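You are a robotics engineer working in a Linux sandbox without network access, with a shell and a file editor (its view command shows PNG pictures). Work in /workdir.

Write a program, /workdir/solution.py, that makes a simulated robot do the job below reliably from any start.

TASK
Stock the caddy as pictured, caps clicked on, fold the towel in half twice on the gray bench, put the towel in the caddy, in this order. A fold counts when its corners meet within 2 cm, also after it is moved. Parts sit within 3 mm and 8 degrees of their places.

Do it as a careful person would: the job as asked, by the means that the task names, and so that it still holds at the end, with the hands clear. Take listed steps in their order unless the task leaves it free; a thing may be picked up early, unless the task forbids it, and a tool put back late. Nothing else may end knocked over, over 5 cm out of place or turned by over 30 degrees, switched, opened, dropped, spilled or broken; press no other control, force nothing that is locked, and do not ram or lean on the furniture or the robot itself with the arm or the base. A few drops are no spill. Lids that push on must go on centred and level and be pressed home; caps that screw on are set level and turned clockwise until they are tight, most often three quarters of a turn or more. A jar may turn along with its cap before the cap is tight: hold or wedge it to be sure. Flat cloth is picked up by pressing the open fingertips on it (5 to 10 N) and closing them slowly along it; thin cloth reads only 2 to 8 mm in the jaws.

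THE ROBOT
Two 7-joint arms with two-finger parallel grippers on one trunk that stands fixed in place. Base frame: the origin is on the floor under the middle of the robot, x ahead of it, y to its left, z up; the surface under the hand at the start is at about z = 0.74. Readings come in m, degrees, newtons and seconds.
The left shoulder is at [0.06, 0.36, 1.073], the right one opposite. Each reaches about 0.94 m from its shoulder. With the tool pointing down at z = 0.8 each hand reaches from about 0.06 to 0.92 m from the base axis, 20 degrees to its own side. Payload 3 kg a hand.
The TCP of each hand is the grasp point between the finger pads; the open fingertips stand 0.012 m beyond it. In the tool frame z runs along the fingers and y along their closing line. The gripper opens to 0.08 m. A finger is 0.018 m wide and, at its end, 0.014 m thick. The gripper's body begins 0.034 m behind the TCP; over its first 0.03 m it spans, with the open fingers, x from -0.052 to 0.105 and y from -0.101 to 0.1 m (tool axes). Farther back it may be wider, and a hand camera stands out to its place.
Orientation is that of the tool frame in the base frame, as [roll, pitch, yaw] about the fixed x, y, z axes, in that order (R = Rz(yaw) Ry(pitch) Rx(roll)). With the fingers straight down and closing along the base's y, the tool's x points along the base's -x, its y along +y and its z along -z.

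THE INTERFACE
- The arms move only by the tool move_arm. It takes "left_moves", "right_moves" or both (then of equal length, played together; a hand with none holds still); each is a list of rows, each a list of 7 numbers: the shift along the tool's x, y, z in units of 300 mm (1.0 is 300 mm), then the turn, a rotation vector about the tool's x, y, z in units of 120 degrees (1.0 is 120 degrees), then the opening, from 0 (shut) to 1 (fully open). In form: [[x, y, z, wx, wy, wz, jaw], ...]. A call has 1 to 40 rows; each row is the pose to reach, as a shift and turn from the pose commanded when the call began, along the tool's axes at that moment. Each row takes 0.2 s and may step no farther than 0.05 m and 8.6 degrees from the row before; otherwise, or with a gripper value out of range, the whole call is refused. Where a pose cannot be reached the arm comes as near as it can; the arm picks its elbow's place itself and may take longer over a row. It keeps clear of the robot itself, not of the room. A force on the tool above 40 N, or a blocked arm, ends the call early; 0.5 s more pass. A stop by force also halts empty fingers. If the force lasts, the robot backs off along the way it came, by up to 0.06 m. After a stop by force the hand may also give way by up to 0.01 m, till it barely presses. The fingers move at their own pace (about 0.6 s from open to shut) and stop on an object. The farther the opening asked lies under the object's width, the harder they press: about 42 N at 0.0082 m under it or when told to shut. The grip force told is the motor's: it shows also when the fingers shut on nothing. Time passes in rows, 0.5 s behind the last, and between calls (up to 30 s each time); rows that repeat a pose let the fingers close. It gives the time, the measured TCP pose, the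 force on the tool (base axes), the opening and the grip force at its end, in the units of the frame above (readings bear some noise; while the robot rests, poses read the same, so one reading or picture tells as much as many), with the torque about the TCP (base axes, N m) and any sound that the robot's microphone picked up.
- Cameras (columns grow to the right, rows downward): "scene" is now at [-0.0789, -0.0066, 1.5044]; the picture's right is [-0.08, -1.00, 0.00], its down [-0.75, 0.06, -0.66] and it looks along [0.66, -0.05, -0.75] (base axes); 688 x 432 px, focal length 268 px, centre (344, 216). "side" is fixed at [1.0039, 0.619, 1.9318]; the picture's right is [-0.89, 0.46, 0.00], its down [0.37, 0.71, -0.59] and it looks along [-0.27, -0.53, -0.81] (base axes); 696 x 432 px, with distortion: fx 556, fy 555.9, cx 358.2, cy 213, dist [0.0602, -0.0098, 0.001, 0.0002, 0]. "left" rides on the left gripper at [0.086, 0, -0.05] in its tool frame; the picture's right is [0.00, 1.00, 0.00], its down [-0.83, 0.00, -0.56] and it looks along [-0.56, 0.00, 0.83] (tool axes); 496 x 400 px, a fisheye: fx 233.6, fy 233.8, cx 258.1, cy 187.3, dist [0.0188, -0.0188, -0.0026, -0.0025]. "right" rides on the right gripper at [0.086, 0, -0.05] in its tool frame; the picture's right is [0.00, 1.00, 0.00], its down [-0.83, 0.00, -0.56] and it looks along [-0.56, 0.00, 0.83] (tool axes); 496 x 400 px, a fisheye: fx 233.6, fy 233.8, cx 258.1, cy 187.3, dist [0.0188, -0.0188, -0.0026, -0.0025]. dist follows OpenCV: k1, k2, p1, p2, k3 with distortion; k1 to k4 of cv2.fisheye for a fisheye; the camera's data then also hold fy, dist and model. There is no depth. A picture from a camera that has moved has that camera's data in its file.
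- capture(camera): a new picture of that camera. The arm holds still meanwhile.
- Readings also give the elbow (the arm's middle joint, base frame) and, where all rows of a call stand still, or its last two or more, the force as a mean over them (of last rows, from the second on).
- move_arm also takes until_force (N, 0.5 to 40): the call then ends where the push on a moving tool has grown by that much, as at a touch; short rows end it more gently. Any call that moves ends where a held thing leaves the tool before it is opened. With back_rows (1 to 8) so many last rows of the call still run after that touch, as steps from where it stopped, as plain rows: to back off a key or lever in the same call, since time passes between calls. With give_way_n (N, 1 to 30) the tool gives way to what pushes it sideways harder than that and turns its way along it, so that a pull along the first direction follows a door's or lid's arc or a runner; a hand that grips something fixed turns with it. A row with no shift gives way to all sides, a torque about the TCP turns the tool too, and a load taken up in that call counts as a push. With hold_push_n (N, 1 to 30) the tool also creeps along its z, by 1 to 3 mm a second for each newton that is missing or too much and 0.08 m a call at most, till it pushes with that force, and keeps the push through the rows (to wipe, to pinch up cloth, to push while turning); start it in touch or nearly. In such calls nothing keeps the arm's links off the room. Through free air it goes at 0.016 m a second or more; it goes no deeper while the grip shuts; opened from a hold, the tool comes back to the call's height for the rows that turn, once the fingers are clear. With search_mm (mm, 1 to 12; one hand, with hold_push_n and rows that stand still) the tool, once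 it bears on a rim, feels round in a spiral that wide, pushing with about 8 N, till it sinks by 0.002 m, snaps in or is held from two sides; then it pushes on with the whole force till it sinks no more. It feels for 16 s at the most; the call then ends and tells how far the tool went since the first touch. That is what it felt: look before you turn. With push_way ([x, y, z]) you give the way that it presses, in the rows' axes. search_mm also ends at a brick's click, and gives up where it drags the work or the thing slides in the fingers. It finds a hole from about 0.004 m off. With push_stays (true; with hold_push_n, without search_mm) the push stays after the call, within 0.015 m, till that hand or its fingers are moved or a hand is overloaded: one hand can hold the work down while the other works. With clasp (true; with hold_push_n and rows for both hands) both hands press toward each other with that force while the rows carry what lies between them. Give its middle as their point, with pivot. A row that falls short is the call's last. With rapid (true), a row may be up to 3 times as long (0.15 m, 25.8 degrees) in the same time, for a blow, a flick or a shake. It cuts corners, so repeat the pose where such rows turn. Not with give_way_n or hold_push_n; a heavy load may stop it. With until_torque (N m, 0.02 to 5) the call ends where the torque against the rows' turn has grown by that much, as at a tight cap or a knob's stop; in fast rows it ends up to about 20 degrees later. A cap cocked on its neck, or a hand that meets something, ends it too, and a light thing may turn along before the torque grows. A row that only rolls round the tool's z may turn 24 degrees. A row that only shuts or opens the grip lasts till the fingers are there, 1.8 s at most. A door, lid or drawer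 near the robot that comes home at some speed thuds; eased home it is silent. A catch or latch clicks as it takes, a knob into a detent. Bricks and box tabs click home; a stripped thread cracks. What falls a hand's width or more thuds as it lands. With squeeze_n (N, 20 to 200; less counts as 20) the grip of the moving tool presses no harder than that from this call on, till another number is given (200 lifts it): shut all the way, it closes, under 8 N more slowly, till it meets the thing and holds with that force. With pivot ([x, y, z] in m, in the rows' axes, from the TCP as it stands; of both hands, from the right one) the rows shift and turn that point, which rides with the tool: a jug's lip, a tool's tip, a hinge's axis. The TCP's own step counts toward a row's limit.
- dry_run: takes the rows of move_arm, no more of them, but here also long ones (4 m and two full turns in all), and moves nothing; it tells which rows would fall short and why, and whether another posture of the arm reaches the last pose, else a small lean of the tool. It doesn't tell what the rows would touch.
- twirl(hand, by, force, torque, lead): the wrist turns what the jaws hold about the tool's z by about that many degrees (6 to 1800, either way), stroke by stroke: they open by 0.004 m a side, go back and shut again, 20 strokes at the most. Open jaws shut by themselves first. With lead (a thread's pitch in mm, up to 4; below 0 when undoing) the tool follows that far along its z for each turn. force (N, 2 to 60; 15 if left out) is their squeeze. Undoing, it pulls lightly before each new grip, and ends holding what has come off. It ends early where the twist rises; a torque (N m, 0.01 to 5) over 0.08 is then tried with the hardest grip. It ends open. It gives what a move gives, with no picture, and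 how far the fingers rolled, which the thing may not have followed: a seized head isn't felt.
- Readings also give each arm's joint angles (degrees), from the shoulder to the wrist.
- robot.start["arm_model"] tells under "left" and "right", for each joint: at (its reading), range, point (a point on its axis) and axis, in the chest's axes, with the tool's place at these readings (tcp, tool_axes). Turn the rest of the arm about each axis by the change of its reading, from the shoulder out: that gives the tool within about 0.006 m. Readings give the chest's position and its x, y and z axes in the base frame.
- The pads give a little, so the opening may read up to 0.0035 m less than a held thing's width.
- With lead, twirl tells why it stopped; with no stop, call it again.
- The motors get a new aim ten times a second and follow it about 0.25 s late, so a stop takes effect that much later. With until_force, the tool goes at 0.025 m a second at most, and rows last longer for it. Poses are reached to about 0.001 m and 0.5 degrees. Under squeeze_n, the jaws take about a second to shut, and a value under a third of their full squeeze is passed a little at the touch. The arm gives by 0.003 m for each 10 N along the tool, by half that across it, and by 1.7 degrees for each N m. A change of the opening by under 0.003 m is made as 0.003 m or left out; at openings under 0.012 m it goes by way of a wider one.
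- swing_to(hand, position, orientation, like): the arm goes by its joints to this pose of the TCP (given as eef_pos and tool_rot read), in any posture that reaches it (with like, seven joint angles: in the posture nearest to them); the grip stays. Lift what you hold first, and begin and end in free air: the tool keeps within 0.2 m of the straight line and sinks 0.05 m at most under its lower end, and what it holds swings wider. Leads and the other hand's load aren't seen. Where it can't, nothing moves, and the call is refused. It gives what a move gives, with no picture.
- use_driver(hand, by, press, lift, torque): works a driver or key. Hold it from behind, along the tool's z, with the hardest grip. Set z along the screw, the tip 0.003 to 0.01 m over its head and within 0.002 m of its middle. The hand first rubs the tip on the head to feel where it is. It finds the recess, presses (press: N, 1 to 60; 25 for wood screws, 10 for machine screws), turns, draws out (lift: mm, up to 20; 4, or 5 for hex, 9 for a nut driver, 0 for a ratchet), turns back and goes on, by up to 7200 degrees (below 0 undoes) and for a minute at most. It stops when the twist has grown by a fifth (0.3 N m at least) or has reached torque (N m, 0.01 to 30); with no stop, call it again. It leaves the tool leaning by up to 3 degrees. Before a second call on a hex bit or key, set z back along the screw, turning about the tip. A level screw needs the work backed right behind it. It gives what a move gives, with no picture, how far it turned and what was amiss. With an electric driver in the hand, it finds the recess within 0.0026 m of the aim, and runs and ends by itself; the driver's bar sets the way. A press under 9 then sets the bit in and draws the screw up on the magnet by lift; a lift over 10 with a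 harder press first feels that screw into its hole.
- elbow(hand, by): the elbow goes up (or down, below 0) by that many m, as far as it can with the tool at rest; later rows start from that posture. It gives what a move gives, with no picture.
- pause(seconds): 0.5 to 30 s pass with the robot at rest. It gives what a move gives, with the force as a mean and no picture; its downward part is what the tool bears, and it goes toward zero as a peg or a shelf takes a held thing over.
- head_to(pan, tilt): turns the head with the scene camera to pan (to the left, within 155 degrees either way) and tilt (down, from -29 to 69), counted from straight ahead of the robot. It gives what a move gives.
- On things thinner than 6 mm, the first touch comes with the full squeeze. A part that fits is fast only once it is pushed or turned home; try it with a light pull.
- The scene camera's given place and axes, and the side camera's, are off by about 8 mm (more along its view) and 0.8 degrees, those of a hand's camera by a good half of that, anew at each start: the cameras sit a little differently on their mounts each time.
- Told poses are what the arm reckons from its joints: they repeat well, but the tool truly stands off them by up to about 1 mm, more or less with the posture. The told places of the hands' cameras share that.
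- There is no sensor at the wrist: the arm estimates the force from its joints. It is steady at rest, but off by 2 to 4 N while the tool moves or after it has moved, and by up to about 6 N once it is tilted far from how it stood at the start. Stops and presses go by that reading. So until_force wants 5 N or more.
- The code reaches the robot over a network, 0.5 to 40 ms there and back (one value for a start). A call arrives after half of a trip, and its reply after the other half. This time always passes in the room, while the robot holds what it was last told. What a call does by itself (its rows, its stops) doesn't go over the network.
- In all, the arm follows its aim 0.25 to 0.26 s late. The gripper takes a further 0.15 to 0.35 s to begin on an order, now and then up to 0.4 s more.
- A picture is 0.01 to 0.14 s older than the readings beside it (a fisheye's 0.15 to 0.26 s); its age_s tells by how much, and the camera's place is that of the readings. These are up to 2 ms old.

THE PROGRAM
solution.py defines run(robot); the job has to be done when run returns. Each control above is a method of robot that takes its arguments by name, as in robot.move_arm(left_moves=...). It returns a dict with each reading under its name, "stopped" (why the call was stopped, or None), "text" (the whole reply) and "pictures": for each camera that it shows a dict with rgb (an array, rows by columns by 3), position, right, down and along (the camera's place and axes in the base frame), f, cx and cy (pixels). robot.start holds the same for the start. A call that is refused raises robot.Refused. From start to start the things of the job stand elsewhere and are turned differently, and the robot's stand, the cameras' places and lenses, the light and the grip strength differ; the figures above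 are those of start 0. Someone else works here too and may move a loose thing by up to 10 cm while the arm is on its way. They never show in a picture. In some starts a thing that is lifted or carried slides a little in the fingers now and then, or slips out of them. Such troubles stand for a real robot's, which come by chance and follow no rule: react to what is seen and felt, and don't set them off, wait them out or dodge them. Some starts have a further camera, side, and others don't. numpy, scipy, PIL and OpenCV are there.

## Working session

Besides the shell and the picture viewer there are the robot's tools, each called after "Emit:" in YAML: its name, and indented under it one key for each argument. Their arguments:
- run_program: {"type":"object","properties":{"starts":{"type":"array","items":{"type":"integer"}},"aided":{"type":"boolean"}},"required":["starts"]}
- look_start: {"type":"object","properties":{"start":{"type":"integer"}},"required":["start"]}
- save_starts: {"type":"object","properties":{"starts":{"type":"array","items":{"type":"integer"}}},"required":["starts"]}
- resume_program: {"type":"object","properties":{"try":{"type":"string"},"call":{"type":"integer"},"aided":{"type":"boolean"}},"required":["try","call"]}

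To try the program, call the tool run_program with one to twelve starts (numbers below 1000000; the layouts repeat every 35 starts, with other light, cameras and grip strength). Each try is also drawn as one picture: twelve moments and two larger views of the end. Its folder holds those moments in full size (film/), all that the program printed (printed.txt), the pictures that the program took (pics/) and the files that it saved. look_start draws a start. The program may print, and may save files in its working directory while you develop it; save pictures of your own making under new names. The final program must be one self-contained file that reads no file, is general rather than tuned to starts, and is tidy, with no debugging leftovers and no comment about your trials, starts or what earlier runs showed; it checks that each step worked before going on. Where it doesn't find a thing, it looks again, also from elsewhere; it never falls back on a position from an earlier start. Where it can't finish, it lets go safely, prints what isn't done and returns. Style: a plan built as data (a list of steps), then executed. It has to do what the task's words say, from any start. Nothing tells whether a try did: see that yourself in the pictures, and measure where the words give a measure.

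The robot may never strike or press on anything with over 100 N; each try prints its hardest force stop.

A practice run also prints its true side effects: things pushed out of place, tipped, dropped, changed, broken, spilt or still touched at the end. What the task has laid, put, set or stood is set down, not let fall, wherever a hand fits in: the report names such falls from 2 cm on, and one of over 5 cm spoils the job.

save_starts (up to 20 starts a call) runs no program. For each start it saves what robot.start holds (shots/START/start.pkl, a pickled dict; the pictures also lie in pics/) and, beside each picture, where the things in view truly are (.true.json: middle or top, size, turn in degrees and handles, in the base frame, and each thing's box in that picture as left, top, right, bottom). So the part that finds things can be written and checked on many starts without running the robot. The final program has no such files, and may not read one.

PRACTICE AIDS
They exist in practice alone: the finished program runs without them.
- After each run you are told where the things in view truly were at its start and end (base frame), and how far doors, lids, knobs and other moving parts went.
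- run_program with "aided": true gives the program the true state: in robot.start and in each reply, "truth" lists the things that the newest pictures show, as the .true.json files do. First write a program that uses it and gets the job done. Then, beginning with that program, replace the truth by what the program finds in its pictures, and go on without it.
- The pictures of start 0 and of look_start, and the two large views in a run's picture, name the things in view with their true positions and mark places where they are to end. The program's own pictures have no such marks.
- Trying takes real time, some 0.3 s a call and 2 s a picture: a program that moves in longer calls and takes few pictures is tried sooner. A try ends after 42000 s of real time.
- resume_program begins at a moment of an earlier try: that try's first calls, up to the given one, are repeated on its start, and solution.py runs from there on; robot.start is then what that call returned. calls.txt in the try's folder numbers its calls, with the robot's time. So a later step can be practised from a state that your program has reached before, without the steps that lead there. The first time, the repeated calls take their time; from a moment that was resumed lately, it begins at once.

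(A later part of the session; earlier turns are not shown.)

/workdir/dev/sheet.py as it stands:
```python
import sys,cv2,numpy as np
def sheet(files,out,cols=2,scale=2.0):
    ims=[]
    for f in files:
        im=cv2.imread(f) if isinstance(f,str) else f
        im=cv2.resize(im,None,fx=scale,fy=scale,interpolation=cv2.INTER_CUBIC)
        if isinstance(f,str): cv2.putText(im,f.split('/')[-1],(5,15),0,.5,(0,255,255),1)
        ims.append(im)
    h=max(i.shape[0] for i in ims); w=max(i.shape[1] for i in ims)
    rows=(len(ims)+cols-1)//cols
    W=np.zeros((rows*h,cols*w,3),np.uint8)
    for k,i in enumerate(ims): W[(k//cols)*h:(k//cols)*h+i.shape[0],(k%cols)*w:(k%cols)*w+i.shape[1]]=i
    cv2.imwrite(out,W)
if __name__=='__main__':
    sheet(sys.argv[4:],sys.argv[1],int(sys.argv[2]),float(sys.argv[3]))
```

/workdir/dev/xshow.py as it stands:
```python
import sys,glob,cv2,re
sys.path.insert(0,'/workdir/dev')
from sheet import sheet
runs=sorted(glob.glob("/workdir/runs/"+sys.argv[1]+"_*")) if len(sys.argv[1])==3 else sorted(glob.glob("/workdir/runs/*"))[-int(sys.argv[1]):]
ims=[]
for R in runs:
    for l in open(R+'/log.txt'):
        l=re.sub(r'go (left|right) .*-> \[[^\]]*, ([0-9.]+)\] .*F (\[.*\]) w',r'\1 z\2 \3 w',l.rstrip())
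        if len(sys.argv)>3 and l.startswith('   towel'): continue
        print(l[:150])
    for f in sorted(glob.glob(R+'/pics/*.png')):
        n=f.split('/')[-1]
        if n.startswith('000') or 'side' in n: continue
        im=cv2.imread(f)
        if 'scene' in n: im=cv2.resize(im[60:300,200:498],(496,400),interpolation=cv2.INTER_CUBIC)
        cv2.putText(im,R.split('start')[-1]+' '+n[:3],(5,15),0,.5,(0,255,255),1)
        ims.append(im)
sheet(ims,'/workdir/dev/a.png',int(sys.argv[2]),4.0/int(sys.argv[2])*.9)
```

Emit:
run_program:
  starts: [56,91,126,161]
  aided: true

```text
start 56: the program ran to its end; ended at 101 s after 53 calls; force stops 2, the hardest at 92 N; side effects: none; picture: runs/030_start56/film.png
truly, at the start (base frame, m): polish bottle middle [0.456, 0.285, 0.795], turned -171.0 degrees; cleaner bottle middle [0.526, 0.227, 0.795], turned -155.0 degrees; red buffing block middle [0.635, 0.286, 0.752], turned 112.0 degrees; blue buffing block middle [0.41, 0.26, 0.782], turned 111.0 degrees; black bottle cap middle [0.555, 0.343, 0.76], turned 122.0 degrees; black bottle cap middle [0.38, 0.314, 0.76], turned 120.0 degrees; towel middle [0.517, -0.071, 0.741], its own corners [[0.343, 0.109, 0.741], [0.342, -0.233, 0.741], [0.683, -0.243, 0.741], [0.684, 0.1, 0.741]], 100% lying open; gray bench top [0.697, -0.07, 0.74], turned 90.0 degrees; caddy top [0.531, -0.4, 0.746], turned -90.0 degrees; care goods board middle [0.472, 0.258, 0.746], turned -81.0 degrees; caddy middle [0.502, -0.4, 0.752], turned -90.0 degrees; towel tub middle [0.767, 0.415, 0.77], turned -107.0 degrees; care kit leaflet middle [0.855, -0.105, 0.873], turned -97.0 degrees
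truly, at the end (base frame, m): polish bottle middle [0.456, 0.285, 0.795], turned -171.0 degrees; cleaner bottle middle [0.526, 0.227, 0.795], turned -155.0 degrees; red buffing block middle [0.635, 0.286, 0.752], turned 112.0 degrees; blue buffing block middle [0.41, 0.26, 0.782], turned 111.0 degrees; black bottle cap middle [0.555, 0.343, 0.76], turned 122.0 degrees; black bottle cap middle [0.38, 0.314, 0.76], turned 120.0 degrees; towel middle [0.521, -0.173, 0.745], its own corners [[0.45, -0.259, 0.756], [0.451, -0.254, 0.741], [0.445, -0.262, 0.743], [0.438, -0.254, 0.745]], 28% lying open; gray bench top [0.697, -0.07, 0.74], turned 90.0 degrees; caddy top [0.532, -0.4, 0.746], turned -90.0 degrees; caddy middle [0.503, -0.4, 0.752], turned -90.0 degrees; care goods board middle [0.472, 0.258, 0.746], turned -81.0 degrees; towel tub middle [0.767, 0.415, 0.77], turned -107.0 degrees; care kit leaflet middle [0.855, -0.105, 0.873], turned -97.0 degrees

start 91: the program ran to its end; ended at 100 s after 52 calls; force stops 1, the hardest at 118 N; side effects: none; picture: runs/030_start91/film.png
truly, at the start (base frame, m): polish bottle middle [0.456, 0.285, 0.795], turned -171.0 degrees; cleaner bottle middle [0.526, 0.227, 0.795], turned -155.0 degrees; red buffing block middle [0.635, 0.286, 0.752], turned 112.0 degrees; blue buffing block middle [0.41, 0.26, 0.782], turned 111.0 degrees; black bottle cap middle [0.555, 0.343, 0.76], turned 122.0 degrees; black bottle cap middle [0.38, 0.314, 0.76], turned 120.0 degrees; towel middle [0.517, -0.071, 0.741], its own corners [[0.343, 0.109, 0.741], [0.342, -0.233, 0.741], [0.683, -0.243, 0.741], [0.684, 0.1, 0.741]], 100% lying open; gray bench top [0.697, -0.07, 0.74], turned 90.0 degrees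; caddy top [0.531, -0.4, 0.746], turned -90.0 degrees; care goods board middle [0.472, 0.258, 0.746], turned -81.0 degrees; caddy middle [0.502, -0.4, 0.752], turned -90.0 degrees; towel tub middle [0.767, 0.415, 0.77], turned -107.0 degrees; care kit leaflet middle [0.855, -0.105, 0.873], turned -97.0 degrees
truly, at the end (base frame, m): polish bottle middle [0.456, 0.285, 0.795], turned -171.0 degrees; cleaner bottle middle [0.526, 0.227, 0.795], turned -155.0 degrees; red buffing block middle [0.635, 0.286, 0.752], turned 112.0 degrees; blue buffing block middle [0.41, 0.26, 0.782], turned 111.0 degrees; black bottle cap middle [0.555, 0.343, 0.76], turned 122.0 degrees; black bottle cap middle [0.38, 0.314, 0.76], turned 120.0 degrees; towel middle [0.544, -0.201, 0.746], its own corners [[0.448, -0.263, 0.757], [0.451, -0.255, 0.741], [0.443, -0.256, 0.743], [0.44, -0.258, 0.744]], 26% lying open; gray bench top [0.697, -0.07, 0.74], turned 90.0 degrees; caddy top [0.532, -0.401, 0.746], turned -90.0 degrees; caddy middle [0.503, -0.401, 0.752], turned -90.0 degrees; care goods board middle [0.472, 0.258, 0.746], turned -81.0 degrees; towel tub middle [0.767, 0.415, 0.77], turned -107.0 degrees; care kit leaflet middle [0.855, -0.105, 0.873], turned -97.0 degrees

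start 126: the program ran to its end; ended at 104 s after 52 calls; force stops 1, the hardest at 173 N; side effects: none; picture: runs/030_start126/film.png
truly, at the start (base frame, m): polish bottle middle [0.456, 0.285, 0.795], turned -171.0 degrees; cleaner bottle middle [0.526, 0.227, 0.795], turned -155.0 degrees; red buffing block middle [0.635, 0.286, 0.752], turned 112.0 degrees; blue buffing block middle [0.41, 0.26, 0.782], turned 111.0 degrees; black bottle cap middle [0.555, 0.343, 0.76], turned 122.0 degrees; black bottle cap middle [0.38, 0.314, 0.76], turned 120.0 degrees; towel middle [0.517, -0.071, 0.741], its own corners [[0.343, 0.109, 0.741], [0.342, -0.233, 0.741], [0.683, -0.243, 0.741], [0.684, 0.1, 0.741]], 100% lying open; gray bench top [0.697, -0.07, 0.74], turned 90.0 degrees; caddy top [0.531, -0.4, 0.746], turned -90.0 degrees; care goods board middle [0.472, 0.258, 0.746], turned -81.0 degrees; caddy middle [0.502, -0.4, 0.752], turned -90.0 degrees; towel tub middle [0.767, 0.415, 0.77], turned -107.0 degrees; care kit leaflet middle [0.855, -0.105, 0.873], turned -97.0 degrees
truly, at the end (base frame, m): polish bottle middle [0.456, 0.285, 0.795], turned -171.0 degrees; cleaner bottle middle [0.526, 0.227, 0.795], turned -155.0 degrees; red buffing block middle [0.635, 0.286, 0.752], turned 112.0 degrees; blue buffing block middle [0.41, 0.26, 0.782], turned 111.0 degrees; black bottle cap middle [0.555, 0.343, 0.76], turned 122.0 degrees; black bottle cap middle [0.38, 0.314, 0.76], turned 120.0 degrees; towel middle [0.521, -0.152, 0.745], its own corners [[0.447, -0.238, 0.754], [0.45, -0.229, 0.741], [0.44, -0.232, 0.743], [0.44, -0.233, 0.745]], 28% lying open; gray bench top [0.697, -0.07, 0.74], turned 90.0 degrees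; caddy top [0.532, -0.4, 0.746], turned -90.0 degrees; caddy middle [0.503, -0.4, 0.752], turned -90.0 degrees; care goods board middle [0.472, 0.258, 0.746], turned -81.0 degrees; towel tub middle [0.767, 0.415, 0.77], turned -107.0 degrees; care kit leaflet middle [0.855, -0.105, 0.873], turned -97.0 degrees

start 161: the program ran to its end; ended at 102 s after 52 calls; force stops 1, the hardest at 166 N; side effects: none; picture: runs/030_start161/film.png
truly, at the start (base frame, m): polish bottle middle [0.456, 0.285, 0.795], turned -171.0 degrees; cleaner bottle middle [0.526, 0.227, 0.795], turned -155.0 degrees; red buffing block middle [0.635, 0.286, 0.752], turned 112.0 degrees; blue buffing block middle [0.41, 0.26, 0.782], turned 111.0 degrees; black bottle cap middle [0.555, 0.343, 0.76], turned 122.0 degrees; black bottle cap middle [0.38, 0.314, 0.76], turned 120.0 degrees; towel middle [0.517, -0.071, 0.741], its own corners [[0.343, 0.109, 0.741], [0.342, -0.233, 0.741], [0.683, -0.243, 0.741], [0.684, 0.1, 0.741]], 100% lying open; gray bench top [0.697, -0.07, 0.74], turned 90.0 degrees; caddy top [0.531, -0.4, 0.746], turned -90.0 degrees; care goods board middle [0.472, 0.258, 0.746], turned -81.0 degrees; caddy middle [0.502, -0.4, 0.752], turned -90.0 degrees; towel tub middle [0.767, 0.415, 0.77], turned -107.0 degrees; care kit leaflet middle [0.855, -0.105, 0.873], turned -97.0 degrees
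truly, at the end (base frame, m): polish bottle middle [0.456, 0.285, 0.795], turned -171.0 degrees; cleaner bottle middle [0.526, 0.227, 0.795], turned -155.0 degrees; red buffing block middle [0.635, 0.286, 0.752], turned 112.0 degrees; blue buffing block middle [0.41, 0.26, 0.782], turned 111.0 degrees; black bottle cap middle [0.555, 0.343, 0.76], turned 122.0 degrees; black bottle cap middle [0.38, 0.314, 0.76], turned 120.0 degrees; towel middle [0.544, -0.203, 0.747], its own corners [[0.456, -0.268, 0.752], [0.45, -0.252, 0.741], [0.444, -0.258, 0.743], [0.438, -0.254, 0.744]], 25% lying open; gray bench top [0.697, -0.07, 0.74], turned 90.0 degrees; caddy top [0.531, -0.4, 0.746], turned -90.0 degrees; caddy middle [0.502, -0.4, 0.752], turned -90.0 degrees; care goods board middle [0.472, 0.258, 0.746], turned -81.0 degrees; towel tub middle [0.767, 0.415, 0.77], turned -107.0 degrees; care kit leaflet middle [0.855, -0.105, 0.873], turned -97.0 degrees
```

```bash
cd /workdir; python3 dev/xshow.py 4 5
```

```text
P 126 {'along': 0.03}
   pinch [(0.0024, 23.7, 0.7541), (0.0024, 23.4, 0.7542)] None
   f1 03 [11, 1] 12 [8, -4] 01 [344, -3] 32 [340, -7] max 351 z [1, 1, 2, 3] top 0.757 [[175, 62], [-168, 65]]
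   ppinch [(0.008, 12.6), (0.0035, 24.2)]
   moved [-45, 8, 7, -31] [-2, 3, 2, -7] z [3, 1, 2, 35]
   held 03 [6, 7] 12 [9, -4] 01 [34, 8] 32 [37, -3] max 59 z [15, 1, 2, 47] top 0.787
   w [0.0066, 0.0035]
   open 03 [17, 6] 12 [9, -4] 01 [20, 7] 32 [12, -3] max 37 z [25, 1, 2, 26] top 0.774
   f2 03 [9, 5] 12 [9, -3] 01 [-1, 8] 32 [-1, 0] max 16 z [15, 1, 3, 6] top 0.774
   slid 03 [8, 5] 12 [9, -4] 01 [-1, 9] 32 [0, 0] max 16 z [14, 1, 3, 6] top 0.773 [[-83, 87], [-82, 78]]
   touch 0.782
   ppinch [(0.0, 17.2)]
   grip 03 [6, 5] 12 [9, -3] 01 [-4, 8] 32 [-1, 0] max 11 z [7, 0, 2, 4] top 0.772
   in 03 [7, 5] 12 [10, -3] 01 [-3, 9] 32 [0, 1] max 16 z [14, 1, 3, 5] top 0.772
   END 03 [7, 5] 12 [10, -3] 01 [-3, 9] 32 [0, 1] max 16 z [14, 1, 3, 5] top 0.772 [[-84, -162], [-81, -171]]
P 161 {'reach': 0.07, 'w': 0.08, 'tip': 6}
   pinch [(0.0022, 28.7, 0.7539), (0.0022, 29.0, 0.7535)] None
   f1 03 [9, 1] 12 [10, -3] 01 [342, 1] 32 [343, -3] max 352 z [1, 1, 2, 3] top 0.757 [[174, 59], [-168, 58]]
   ppinch [(0.0118, 29.8), (0.0037, 28.9)]
   moved [-45, 6, 10, -31] [-2, 1, 2, -6] z [2, 1, 3, 36]
   held 03 [4, 5] 12 [4, -8] 01 [46, 3] 32 [46, -10] max 67 z [16, 1, 3, 51] top 0.791
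   w [0.0112, 0.0034]
   open 03 [18, 16] 12 [4, -8] 01 [29, 11] 32 [16, -13] max 44 z [26, 1, 3, 42] top 0.782
   f2 03 [19, 15] 12 [6, -6] 01 [7, 16] 32 [-6, -6] max 26 z [14, 1, 2, 4] top 0.773
   slid 03 [19, 15] 12 [6, -6] 01 [6, 15] 32 [-7, -6] max 26 z [14, 1, 2, 4] top 0.785 [[-74, 93], [-80, 78]]
   touch 0.7811
   ppinch [(0.0, 21.5)]
   grip 03 [18, 14] 12 [6, -6] 01 [6, 16] 32 [-6, -4] max 24 z [12, 1, 2, 4] top 0.789
   in 03 [18, 14] 12 [6, -6] 01 [6, 16] 32 [-6, -4] max 24 z [12, 1, 3, 4] top 0.789
   END 03 [18, 14] 12 [6, -6] 01 [6, 16] 32 [-6, -4] max 24 z [12, 1, 3, 4] top 0.789 [[-75, -132], [-81, -148]]
P 56 {}
   pinch [(0.0022, 41.3, 0.7541), (0.0022, 41.1, 0.7536)] None
   f1 03 [8, 2] 12 [7, -6] 01 [344, 1] 32 [343, -7] max 351 z [1, 1, 3, 3] top 0.757 [[177, 64], [-167, 63]]
   ppinch [(0.0099, 39.8), (0.0048, 11.4)]
   moved [-43, 7, 6, -30] [-4, 4, 3, -8] z [2, 1, 2, 35]
   held 03 [4, 6] 12 [6, -7] 01 [43, 0] 32 [44, -14] max 67 z [16, 1, 2, 51] top 0.791
   w [0.0098, 0.0038]
   open 03 [23, 9] 12 [6, -7] 01 [32, -1] 32 [15, -17] max 49 z [31, 1, 2, 42] top 0.782
   f2 03 [12, 4] 12 [6, -7] 01 [0, 4] 32 [-7, -8] max 17 z [16, 1, 3, 5] top 0.767
   slid 03 [12, 5] 12 [6, -8] 01 [-1, 5] 32 [-7, -8] max 17 z [16, 1, 3, 5] top 0.768 [[-81, 84], [-80, 79]]
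   touch 0.782
   stop stopped in row 2 (right hand): the force on the tool passed  [0.0497]
   ppinch [(0.0, 30.4)]
   grip 03 [12, 5] 12 [6, -8] 01 [-1, 5] 32 [-7, -8] max 17 z [16, 1, 3, 5] top 0.768
   in 03 [12, 5] 12 [6, -8] 01 [-1, 5] 32 [-7, -8] max 17 z [16, 1, 3, 5] top 0.768
   END 03 [12, 5] 12 [6, -8] 01 [-1, 5] 32 [-7, -8] max 17 z [16, 1, 3, 5] top 0.768 [[-81, -141], [-80, -146]]
P 91 {'reach': 0.052, 'w': 0.064}
   pinch [(0.0023, 27.0, 0.7538), (0.0023, 26.7, 0.7539)] None
   f1 03 [10, 2] 12 [9, -3] 01 [343, -1] 32 [341, -6] max 352 z [1, 1, 2, 3] top 0.757 [[176, 66], [-167, 67]]
   ppinch [(0.0126, 21.9), (0.0034, 26.5)]
   moved [-46, 4, 5, -31] [-1, 0, 1, -2] z [3, 1, 2, 35]
   held 03 [4, 1] 12 [8, -4] 01 [44, 3] 32 [48, -2] max 68 z [17, 1, 2, 50] top 0.79
   w [0.0124, 0.0032]
   open 03 [40, 0] 12 [8, -4] 01 [43, -4] 32 [10, -7] max 61 z [36, 1, 2, 42] top 0.782
   f2 03 [12, 5] 12 [9, -1] 01 [0, 9] 32 [-3, 2] max 21 z [20, 1, 2, 4] top 0.767
   slid 03 [8, 4] 12 [8, -1] 01 [-3, 7] 32 [-3, 2] max 18 z [17, 1, 3, 4] top 0.784 [[-83, 87], [-80, 80]]
   touch 0.7826
   ppinch [(0.0, 19.2)]
   grip 03 [8, 5] 12 [8, -1] 01 [-3, 8] 32 [-3, 2] max 19 z [18, 1, 3, 4] top 0.783
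   in 03 [8, 5] 12 [8, -1] 01 [-3, 8] 32 [-3, 2] max 18 z [17, 1, 3, 4] top 0.783
   END 03 [8, 5] 12 [8, -1] 01 [-3, 8] 32 [-3, 2] max 18 z [17, 1, 3, 4] top 0.783 [[-83, -137], [-80, -145]]
```

View /workdir/dev/a.png

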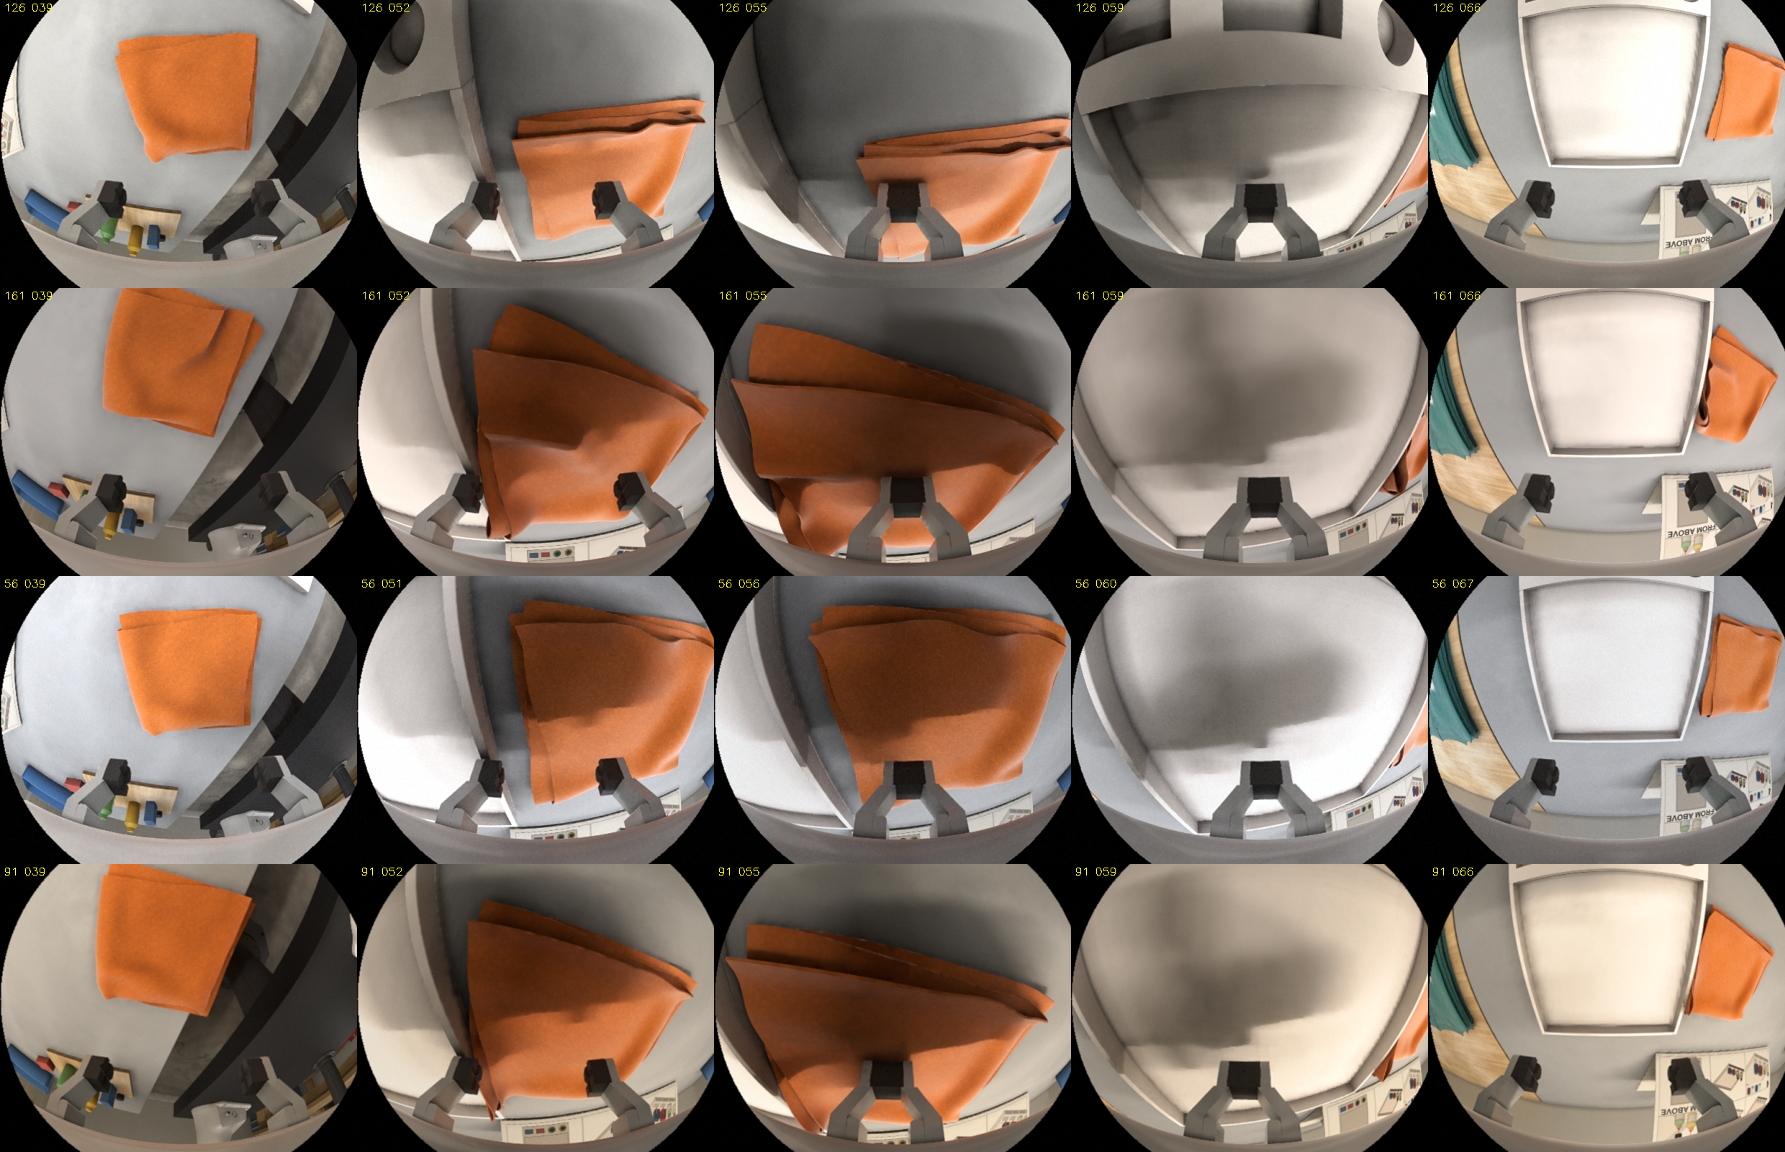

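```bash
cd /workdir; ls; ls dev src runs | head -150; cat dev/xcore.py
```

```text
dev
pics
runs
shots
solution.py
src
start0
dev:
a.png
b.png
explore_base.py
lastruns.sh
lib.py
listing.py
listing2.py
sheet.py
t_kin.py
t_scan.py
t_side.py
xbase.py
xcloth.py
xcore.py
xshow.py
xtop.py
xzoom.py

runs:
003_start0
004_start21
005_start21
006_start20
007_start13
007_start16
007_start17
007_start21
007_start33
008_start17
008_start21
009_start21
010_start20
010_start21
011_start21
012_start55
012_start56
012_start90
012_start91
013_start125
013_start55
013_start90
014_start55
014_start90
015_start125
015_start126
015_start55
015_start56
015_start90
015_start91
016_start125
016_start55
016_start90
017_start125
017_start55
017_start90
018_start126
018_start56
018_start91
019_start126
019_start161
019_start56
019_start91
020_start126
020_start56
020_start91
021_start126
021_start161
021_start56
021_start91
022_start126
022_start161
022_start56
022_start91
023_start126
023_start161
023_start196
023_start56
023_start91
024_start126
024_start161
024_start56
024_start91
025_start126
025_start161
025_start56
025_start91
026_start126
026_start161
026_start56
026_start91
027_start126
027_start56
027_start91
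028_start126
028_start161
028_start56
028_start91
029_start126
029_start161
029_start56
029_start91
030_start126
030_start161
030_start56
030_start91

src:
a_geom.py
b_camera.py
import numpy as np, time, pickle, cv2
from scipy.spatial.transform import Rotation as Rot
np.set_printoptions(precision=4,suppress=True,linewidth=200)
def pose(p,R):
    T=np.eye(4);T[:3,:3]=R;T[:3,3]=p;return T
_f=open('log.txt','w')
def print(*a):
    _f.write(' '.join(map(str,a))+'\n'); _f.flush()
DOWN=np.diag([-1.,1,-1])
def Rz(a): return Rot.from_euler('z',a,degrees=True).as_matrix()
def Ry(a): return Rot.from_euler('y',a,degrees=True).as_matrix()
def Rx(a): return Rot.from_euler('x',a,degrees=True).as_matrix()
def blend(A,B,t):
    rv=Rot.from_matrix(A[:3,:3].T@B[:3,:3]).as_rotvec()
    return pose(A[:3,3]+(B[:3,3]-A[:3,3])*t,A[:3,:3]@Rot.from_rotvec(rv*t).as_matrix())
def ang(A,B): return np.degrees(Rot.from_matrix(A[:3,:3].T@B[:3,:3]).magnitude())
class Bot:
    def __init__(s,robot):
        s.r=robot; s.last=robot.start; s.log=[]
        s.cmd={h:s.meas(h) for h in('left','right')}; s.jaw={h:min(1,s.last[h+'_gripper_width']/.08) for h in('left','right')}
    def meas(s,h):
        return pose(s.last[h+'_eef_pos'],Rot.from_euler('xyz',s.last[h+'_tool_rot'],degrees=True).as_matrix())
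    def rows(s,h,Ts,jaws):
        A=np.linalg.inv(s.cmd[h]); out=[]
        for T,j in zip(Ts,jaws):
            D=A@T
            out.append([*map(float,D[:3,3]/.3),*map(float,Rot.from_matrix(D[:3,:3]).as_rotvec(degrees=True)/120),float(j)])
        return out
    def go(s,paths,jaw=None,step=.04,n=None,ramp=False,quiet=True,**kw):
        paths={h:(p if isinstance(p,list) else [p]) for h,p in paths.items()}
        m=len(next(iter(paths.values()))); tr={h:[] for h in paths}; prev=dict(s.cmd)
        for i in range(m):
            k=n or int(max(max(1,np.ceil(np.linalg.norm(p[i][:3,3]-prev[h][:3,3])/step),np.ceil(ang(p[i],prev[h])/8)) for h,p in paths.items()))
            for h,p in paths.items():
                tr[h]+=[blend(prev[h],p[i],(j+1)/k) for j in range(k)]; prev[h]=p[i]
        N=len(tr[h]); J={h:(np.linspace(s.jaw[h],jaw,N+1)[1:] if ramp else [s.jaw[h] if jaw is None else jaw]*N) for h in paths}
        for a in range(0,N,40):
            s.last=s.r.move_arm(**{h+'_moves':s.rows(h,tr[h][a:a+40],J[h][a:a+40]) for h in paths},**kw)
            for h in paths:
                s.jaw[h]=J[h][a:a+40][-1]; T=tr[h][a:a+40][-1]; M=s.meas(h)
                s.cmd[h]=M if s.last['stopped'] or ang(M,T)>3 or 'hold_push_n' in kw or np.linalg.norm(M[:3,3]-T[:3,3])>.004 else T
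            if s.last['stopped']: break
        if not quiet:
          for h in paths:
            print('go',h,paths[h][-1][:3,3],'n',N,'->',s.last[h+'_eef_pos'],s.last[h+'_tool_rot'],'F',s.last[h+'_force'],'w',s.last[h+'_gripper_width'],s.last[h+'_gripper_force'],str(s.last['stopped'])[:90],'t',s.last['time'])
        ex=[l for l in s.last['text'].split('\n') if not l.startswith(('time','left_','right_','chest','head','stop')) and 'joints allow' not in l]
        if ex: print('   ',ex)
        s.log.append(s.last)
        return s.last
    def up(s,hs,dz,**kw): return s.go({h:pose(s.cmd[h][:3,3]+[0,0,dz],s.cmd[h][:3,:3]) for h in hs},**kw)
    def cap(s,c):
        r=s.r.capture(camera=c); s.log.append(r); return r
    def towel(s,c='side'):
        r=s.cap(c); t=[t for t in r['truth'] if t['name']=='towel']
        if t: s.tw=t[0]; return np.array(t[0]['own_corners'])
        if t: print('   towel',t[0]['own_corners'],t[0].get('top_z'),t[0].get('lies_open'),{k:v for k,v in t[0].items() if k not in('name','centre','corners','own_corners','top_z','lies_open','box')}); return np.array(t[0]['own_corners'])
    def save(s): pickle.dump([s.r.start]+s.log,open('log.pkl','wb'))
```

```bash
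cd /workdir; grep -n "^def " dev/xcloth.py; cat src/a_geom.py src/b_camera.py
```

```text
3:def unit(v): v=np.array(v,float); return v/np.linalg.norm(v)
4:def at(p,z): return np.array([p[0],p[1],z])
5:def facing(y):
9:def mm(v): return np.round(np.array(v)*1000).astype(int).tolist()
10:def gaps(b,tag):
17:def touch(b,h,z=.742):
20:def close(b,H,F,n,shift=None):
27:def lay(b,H,way,travel,end_z,tilt,n=12,flat=.04,step=.025):
36:def letgo(b,H,way,Rs,fw=.03,jaw=1):
40:def fold1(b,w=.045,F=6,iy=.05,tilt=15,zend=.775,travel=.24,bias=0,fw=.03,xs=.10,mix=0):
54:def fold2(b,C,w=.08,dx=0,F=10,n=14,bias=0,tilt=15,zend=.78,travel=.24,fw=.03,pics=True):
67:def start_no():
70:def lean(axis,a): return Rot.from_rotvec(np.array(axis)*a,degrees=True).as_matrix()
71:def fold2b(b,C,w=.048,F=16,n=14,bias=0,tilt=15,zend=.778,travel=.24,fw=.03,a=12,i0=.022,i1=.025,far='right',ys=.16):
93:def edge_pinch(b,h,E,out,R,reach=.041,w=.056,F=10,n=14,tip=1.5,z0=.768):
105:def fold2c(b,C,reach=.041,w=.056,F=10,tip=1.5,k=.7,tilt=20,zend=.772,short=.04,dx=0):
118:def hd(a): return np.array([np.cos(np.radians(a)),np.sin(np.radians(a)),0])
119:def cam(d): return Rz(np.degrees(np.arctan2(-d[1],-d[0])))@DOWN
120:def rel(C,c,u,e): return [mm([(p-c)@u,(p-c)@e]) for p in C]
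121:def gaps2(b,tag,u,e,c=None):
127:def fold1r(b,th=-45,off=(-.02,.02),w=.045,F=6,iy=.05,t0=20,tilt=15,zend=.775,d0=-.13,d1=.08,fw=.03,side=0,sp=1):
147:def fold2d(b,C,reach=.041,w=.056,F=10,tip=2,k=.7,tilt=10,zend=.772,short=.04,a=17,i0=.022,i1=.022,W=.163,rj=1,back=0):
175:def fold2m(b,C,w=.05,F=20,n=14,a=17,i0=.02,i1=.025,W=.163,t0=10,tilt=15,zend=.778,d0=-.12,d1=.09,fw=.03,bias=0,stage=0):
204:def fold2z(b,C,mode='z',reach=.041,w=.056,F=10,tip=2,k=.7,tilt=15,zend=.775,short=.04,a=17,i0=.035,i1=.015,W=.163,rj=.6,fw=.02,lat=0,iron=0):
237:def push_pinch(b,H,out,w,F,n=11,end=.003,lag=1):
248:def fold2e(b,C,reach=.041,w=.056,F=10,tip=2,k=.7,tilt=10,zend=.772,short=.042,a=17,i0=.02,i1=.018,W=.163,rj=.5,lat=0,iron=.764,pics=True):
274:def transfer(b,C,u,e,along=.08,reach=.041,w=.056,F=10,tip=2,zc=.79,zend=.775,tilt=10,fw=.025):
289:def shut(b,H,w,F,n=10,to=0):
297:def fold2h(b,C,mode='edge',reach=.041,w=.056,F=10,tip=3,roll=32,a=15,ws=.045,Fs=10,sp=.158,t0=10,tilt=10,zend=.78,d0=-.10,d1=.11,fw=.03,pull=0,i0=.018,F1=3,F2=18):
333:def fold2v(b,C,w=.05,F=12,a=2,i0=.02,i1=.022,W=.163,t0=10,tilt=15,zend=.778,d0=-.13,d1=.07,fw=.03,bias=0,zh=.935,pics=True):
363:def transfer2(b,C,u,e,along=.08,reach=.041,w=.056,F=10,tip=8,zc=.80,zend=.775,tilt=10,fw=.025):
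378:def peek(b,h,p,d,dist=.12,z=.80,back=True):
383:def fold2w(b,C,w=.08,F=12,a=2,i0=.02,i1=.022,W=.163,t0=10,tilt=15,zend=.778,d0=-.14,fw=.07,bias=0,zh=.915,sq=200,n=12,extra=0):
411:def topviews(b,C,u,e):
416:def fold2f(b,C,u,rR=.0485,rL=.058,w=.058,F=10,tip=3,k=.7,tilt=10,zend=.772,short=.042,aL=22,aR=0,i0=.02,i1=.02,W=.163,rj=.75,lat=.004,iron=.763,sq=200,pk=True,stroke=.095,ironL=.778,strokeL=.08):
446:def bay_of(b): return np.array([t for t in b.r.start['truth'] if t['name']=='caddy' and 'centre' in t][0]['centre'])+[.029,0,0]
447:def slide(b,C,u,e,F=6):
453:def transfer3(b,C,u,e,along=.08,reach=.046,w=.058,F=10,tip=8,zc=.795,zend=.775,tilt=10,fw=.07,end=.004):
466:def run(robot):
"""Stock the caddy, fold the towel in half twice on the bench and lay it in the caddy."""
import itertools

import cv2
import numpy as np
from scipy import ndimage, optimize
from scipy.spatial.transform import Rotation

X, Y, Z = np.eye(3)
HANDS = ("left", "right")
SIDE = {"left": 1, "right": -1}


# ---------------------------------------------------------------- geometry

def unit(v):
    v = np.asarray(v, float)
    return v / np.linalg.norm(v, axis=-1, keepdims=True)


def norm(v):
    return np.linalg.norm(v, axis=-1)


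def level(v):
    """The horizontal unit vector along v."""
    return unit([v[0], v[1], 0.0])


def at_height(p, z):
    return np.array([p[0], p[1], z])


def turn(axis, degrees):
    return Rotation.from_rotvec(np.asarray(axis, float) * degrees, degrees=True).as_matrix()


def heading(degrees):
    return np.array([np.cos(np.radians(degrees)), np.sin(np.radians(degrees)), 0.0])


def bearing(v):
    return np.degrees(np.arctan2(v[1], v[0]))


def wrap(degrees, period=360.0):
    return (degrees + period / 2) % period - period / 2


def pose(p, rot):
    t = np.eye(4)
    t[:3, :3], t[:3, 3] = rot, p
    return t


def shifted(t, by):
    return pose(t[:3, 3] + by, t[:3, :3])


def inverse(t):
    return pose(-t[:3, :3].T @ t[:3, 3], t[:3, :3].T)


def apply(t, points):
    return np.asarray(points) @ t[:3, :3].T + t[:3, 3]


def down(yaw=0.0):
    """Fingers straight down; at yaw 0 they close along y and the camera is on the robot's side."""
    return turn(Z, yaw) @ np.diag([-1.0, 1.0, -1.0])


def angle_between(a, b):
    return np.degrees(Rotation.from_matrix(a[:3, :3].T @ b[:3, :3]).magnitude())


def blend(a, b, s):
    spin = Rotation.from_matrix(a[:3, :3].T @ b[:3, :3]).as_rotvec()
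    return pose(a[:3, 3] + (b[:3, 3] - a[:3, 3]) * s, a[:3, :3] @ Rotation.from_rotvec(spin * s).as_matrix())


class Arm:
    """Kinematics of one arm, for many postures at once; angles in radians."""

    def __init__(self, start, hand):
        model = start["arm_model"][hand]
        chest = pose(start["chest position"], np.array(start["chest axes"]).T)
        self.hand = hand
        self.zero = np.radians(model["at"])
        self.low, self.high = np.radians(model["range"]).T
        self.points = apply(chest, model["point"])
        self.axes = unit(np.array(model["axis"]) @ chest[:3, :3].T)
        self.tool = chest @ pose(model["tcp"], np.array(model["tool_axes"]).T)
        self.cross = np.array([np.cross(np.eye(3), a) for a in self.axes])
        self.base = self.points[0]

    def forward(self, q):
        """Tool rotations and places, and each joint's axis and point."""
        d = q - self.zero
        rot, pos = np.tile(np.eye(3), (len(q), 1, 1)), np.zeros((len(q), 3))
        axes, points = [], []
        for i, k in enumerate(self.cross):
            axes.append(rot @ self.axes[i])
            points.append(rot @ self.points[i] + pos)
            step = np.eye(3) + np.sin(d[:, i, None, None]) * k + (1 - np.cos(d[:, i, None, None])) * (k @ k)
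            rot = rot @ step
            pos = points[-1] - rot @ self.points[i]
        return rot @ self.tool[:3, :3], rot @ self.tool[:3, 3] + pos, np.stack(axes, 1), np.stack(points, 1)

    def seed(self, targets):
        """Elbow-up postures that face the targets, with the last joint turned to suit."""
        wrist = targets[:, :3, 3] - 0.2 * targets[:, :3, 2] - self.base
        q = np.tile(np.radians([0.0, 25, 0, 110, 0, 45, 0]), (len(targets), 1))
        q[:, 0] = np.arctan2(wrist[:, 1], wrist[:, 0]) * self.axes[0, 2]
        rot, _, axes, _ = self.forward(q)
        want, have, spin = targets[:, :3, 0], rot[:, :, 0], axes[:, 6]
        roll = np.arctan2(np.sum(np.cross(have, want) * spin, 1), np.sum(have * want, 1))
        middle = (self.low[6] + self.high[6]) / 2
        q[:, 6] = wrap(roll - middle, 2 * np.pi) + middle
        return q

    def solve(self, targets, q=None, rounds=30):
        """Elbow-up postures for the targets, and the room (degrees) each leaves to the joints' ends."""
        targets = np.asarray(targets).reshape(-1, 4, 4)
        q = self.seed(targets) if q is None else np.array(np.broadcast_to(q, (len(targets), 7)))
        for i in range(rounds + 1):
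            rot, pos, axes, points = self.forward(q)
            spin = Rotation.from_matrix(targets[:, :3, :3] @ rot.transpose(0, 2, 1)).as_rotvec()
            error = np.hstack([targets[:, :3, 3] - pos, 0.3 * spin])
            if i == rounds:
                break
            jac = np.concatenate([np.cross(axes, pos[:, None] - points), 0.3 * axes], 2).transpose(0, 2, 1)
            jt = jac.transpose(0, 2, 1)
            inv = jt @ np.linalg.inv(jac @ jt + 2e-4 * np.eye(6))
            wish = np.zeros_like(q)
            if i < rounds - 6:
                wish[:, 2] = -0.5 * q[:, 2]
            step = wish + (inv @ (error - (jac @ wish[..., None])[..., 0])[..., None])[..., 0]
            q = q + step * np.minimum(1, 0.4 / (np.abs(step).max(1, keepdims=True) + 1e-9))
        room = np.minimum(q - self.low, self.high - q)
        room[:, 3] = np.minimum(room[:, 3], q[:, 3] - np.radians(30))
        return q, np.where(norm(error) < 0.001, np.degrees(room.min(1)), -1000 * norm(error))


# ---------------------------------------------------------------- cameras

class View:
    """One picture with the place and lens of its camera."""

    def __init__(self, picture, hand=None):
        self.rgb = np.asarray(picture["rgb"])
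        self.hand = hand
        self.eye = np.array(picture["position"], float)
        axes = np.array([picture["right"], picture["down"], picture["along"]], float)
        u, _, vt = np.linalg.svd(axes)
        self.axes = u @ vt
        self.focal = np.array([picture["f"], picture.get("fy", picture["f"])])
        self.centre = np.array([picture["cx"], picture["cy"]])
        self.fisheye = picture.get("model") == "fisheye"
        self.dist = np.array(picture["dist"][:4]) if self.fisheye else np.zeros(4)
        self.size = np.array(self.rgb.shape[1::-1])

    def bend(self, angle):
        return angle * (1 + sum(k * angle ** (2 * i + 2) for i, k in enumerate(self.dist)))

    def project(self, points):
        c = (np.asarray(points) - self.eye) @ self.axes.T
        r = np.maximum(norm(c[..., :2]), 1e-9)
        angle = np.minimum(np.arctan2(r, c[..., 2]), 1.5)
        radius = self.bend(angle) if self.fisheye else np.tan(angle)
        return c[..., :2] * (radius / r)[..., None] * self.focal + self.centre

    def rays(self, pixels):
        d = (np.asarray(pixels, float) - self.centre) / self.focal
        r = np.maximum(norm(d), 1e-9)
        angle = np.arctan(r)
        if self.fisheye:
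            table = np.linspace(0, 1.4, 400)
            angle = np.interp(r, self.bend(table), table)
        return np.concatenate([d * (np.sin(angle) / r)[..., None], np.cos(angle)[..., None]], -1) @ self.axes

    def on_plane(self, pixels, z):
        d = self.rays(pixels)
        return self.eye + d * ((z - self.eye[2]) / np.minimum(d[..., 2], -1e-3))[..., None]

    def sample(self, points, image=None):
        """The picture's values at a two-dimensional array of places."""
        px = self.project(points).astype(np.float32)
        return cv2.remap(self.rgb if image is None else image, px[..., 0], px[..., 1], cv2.INTER_LINEAR)
```

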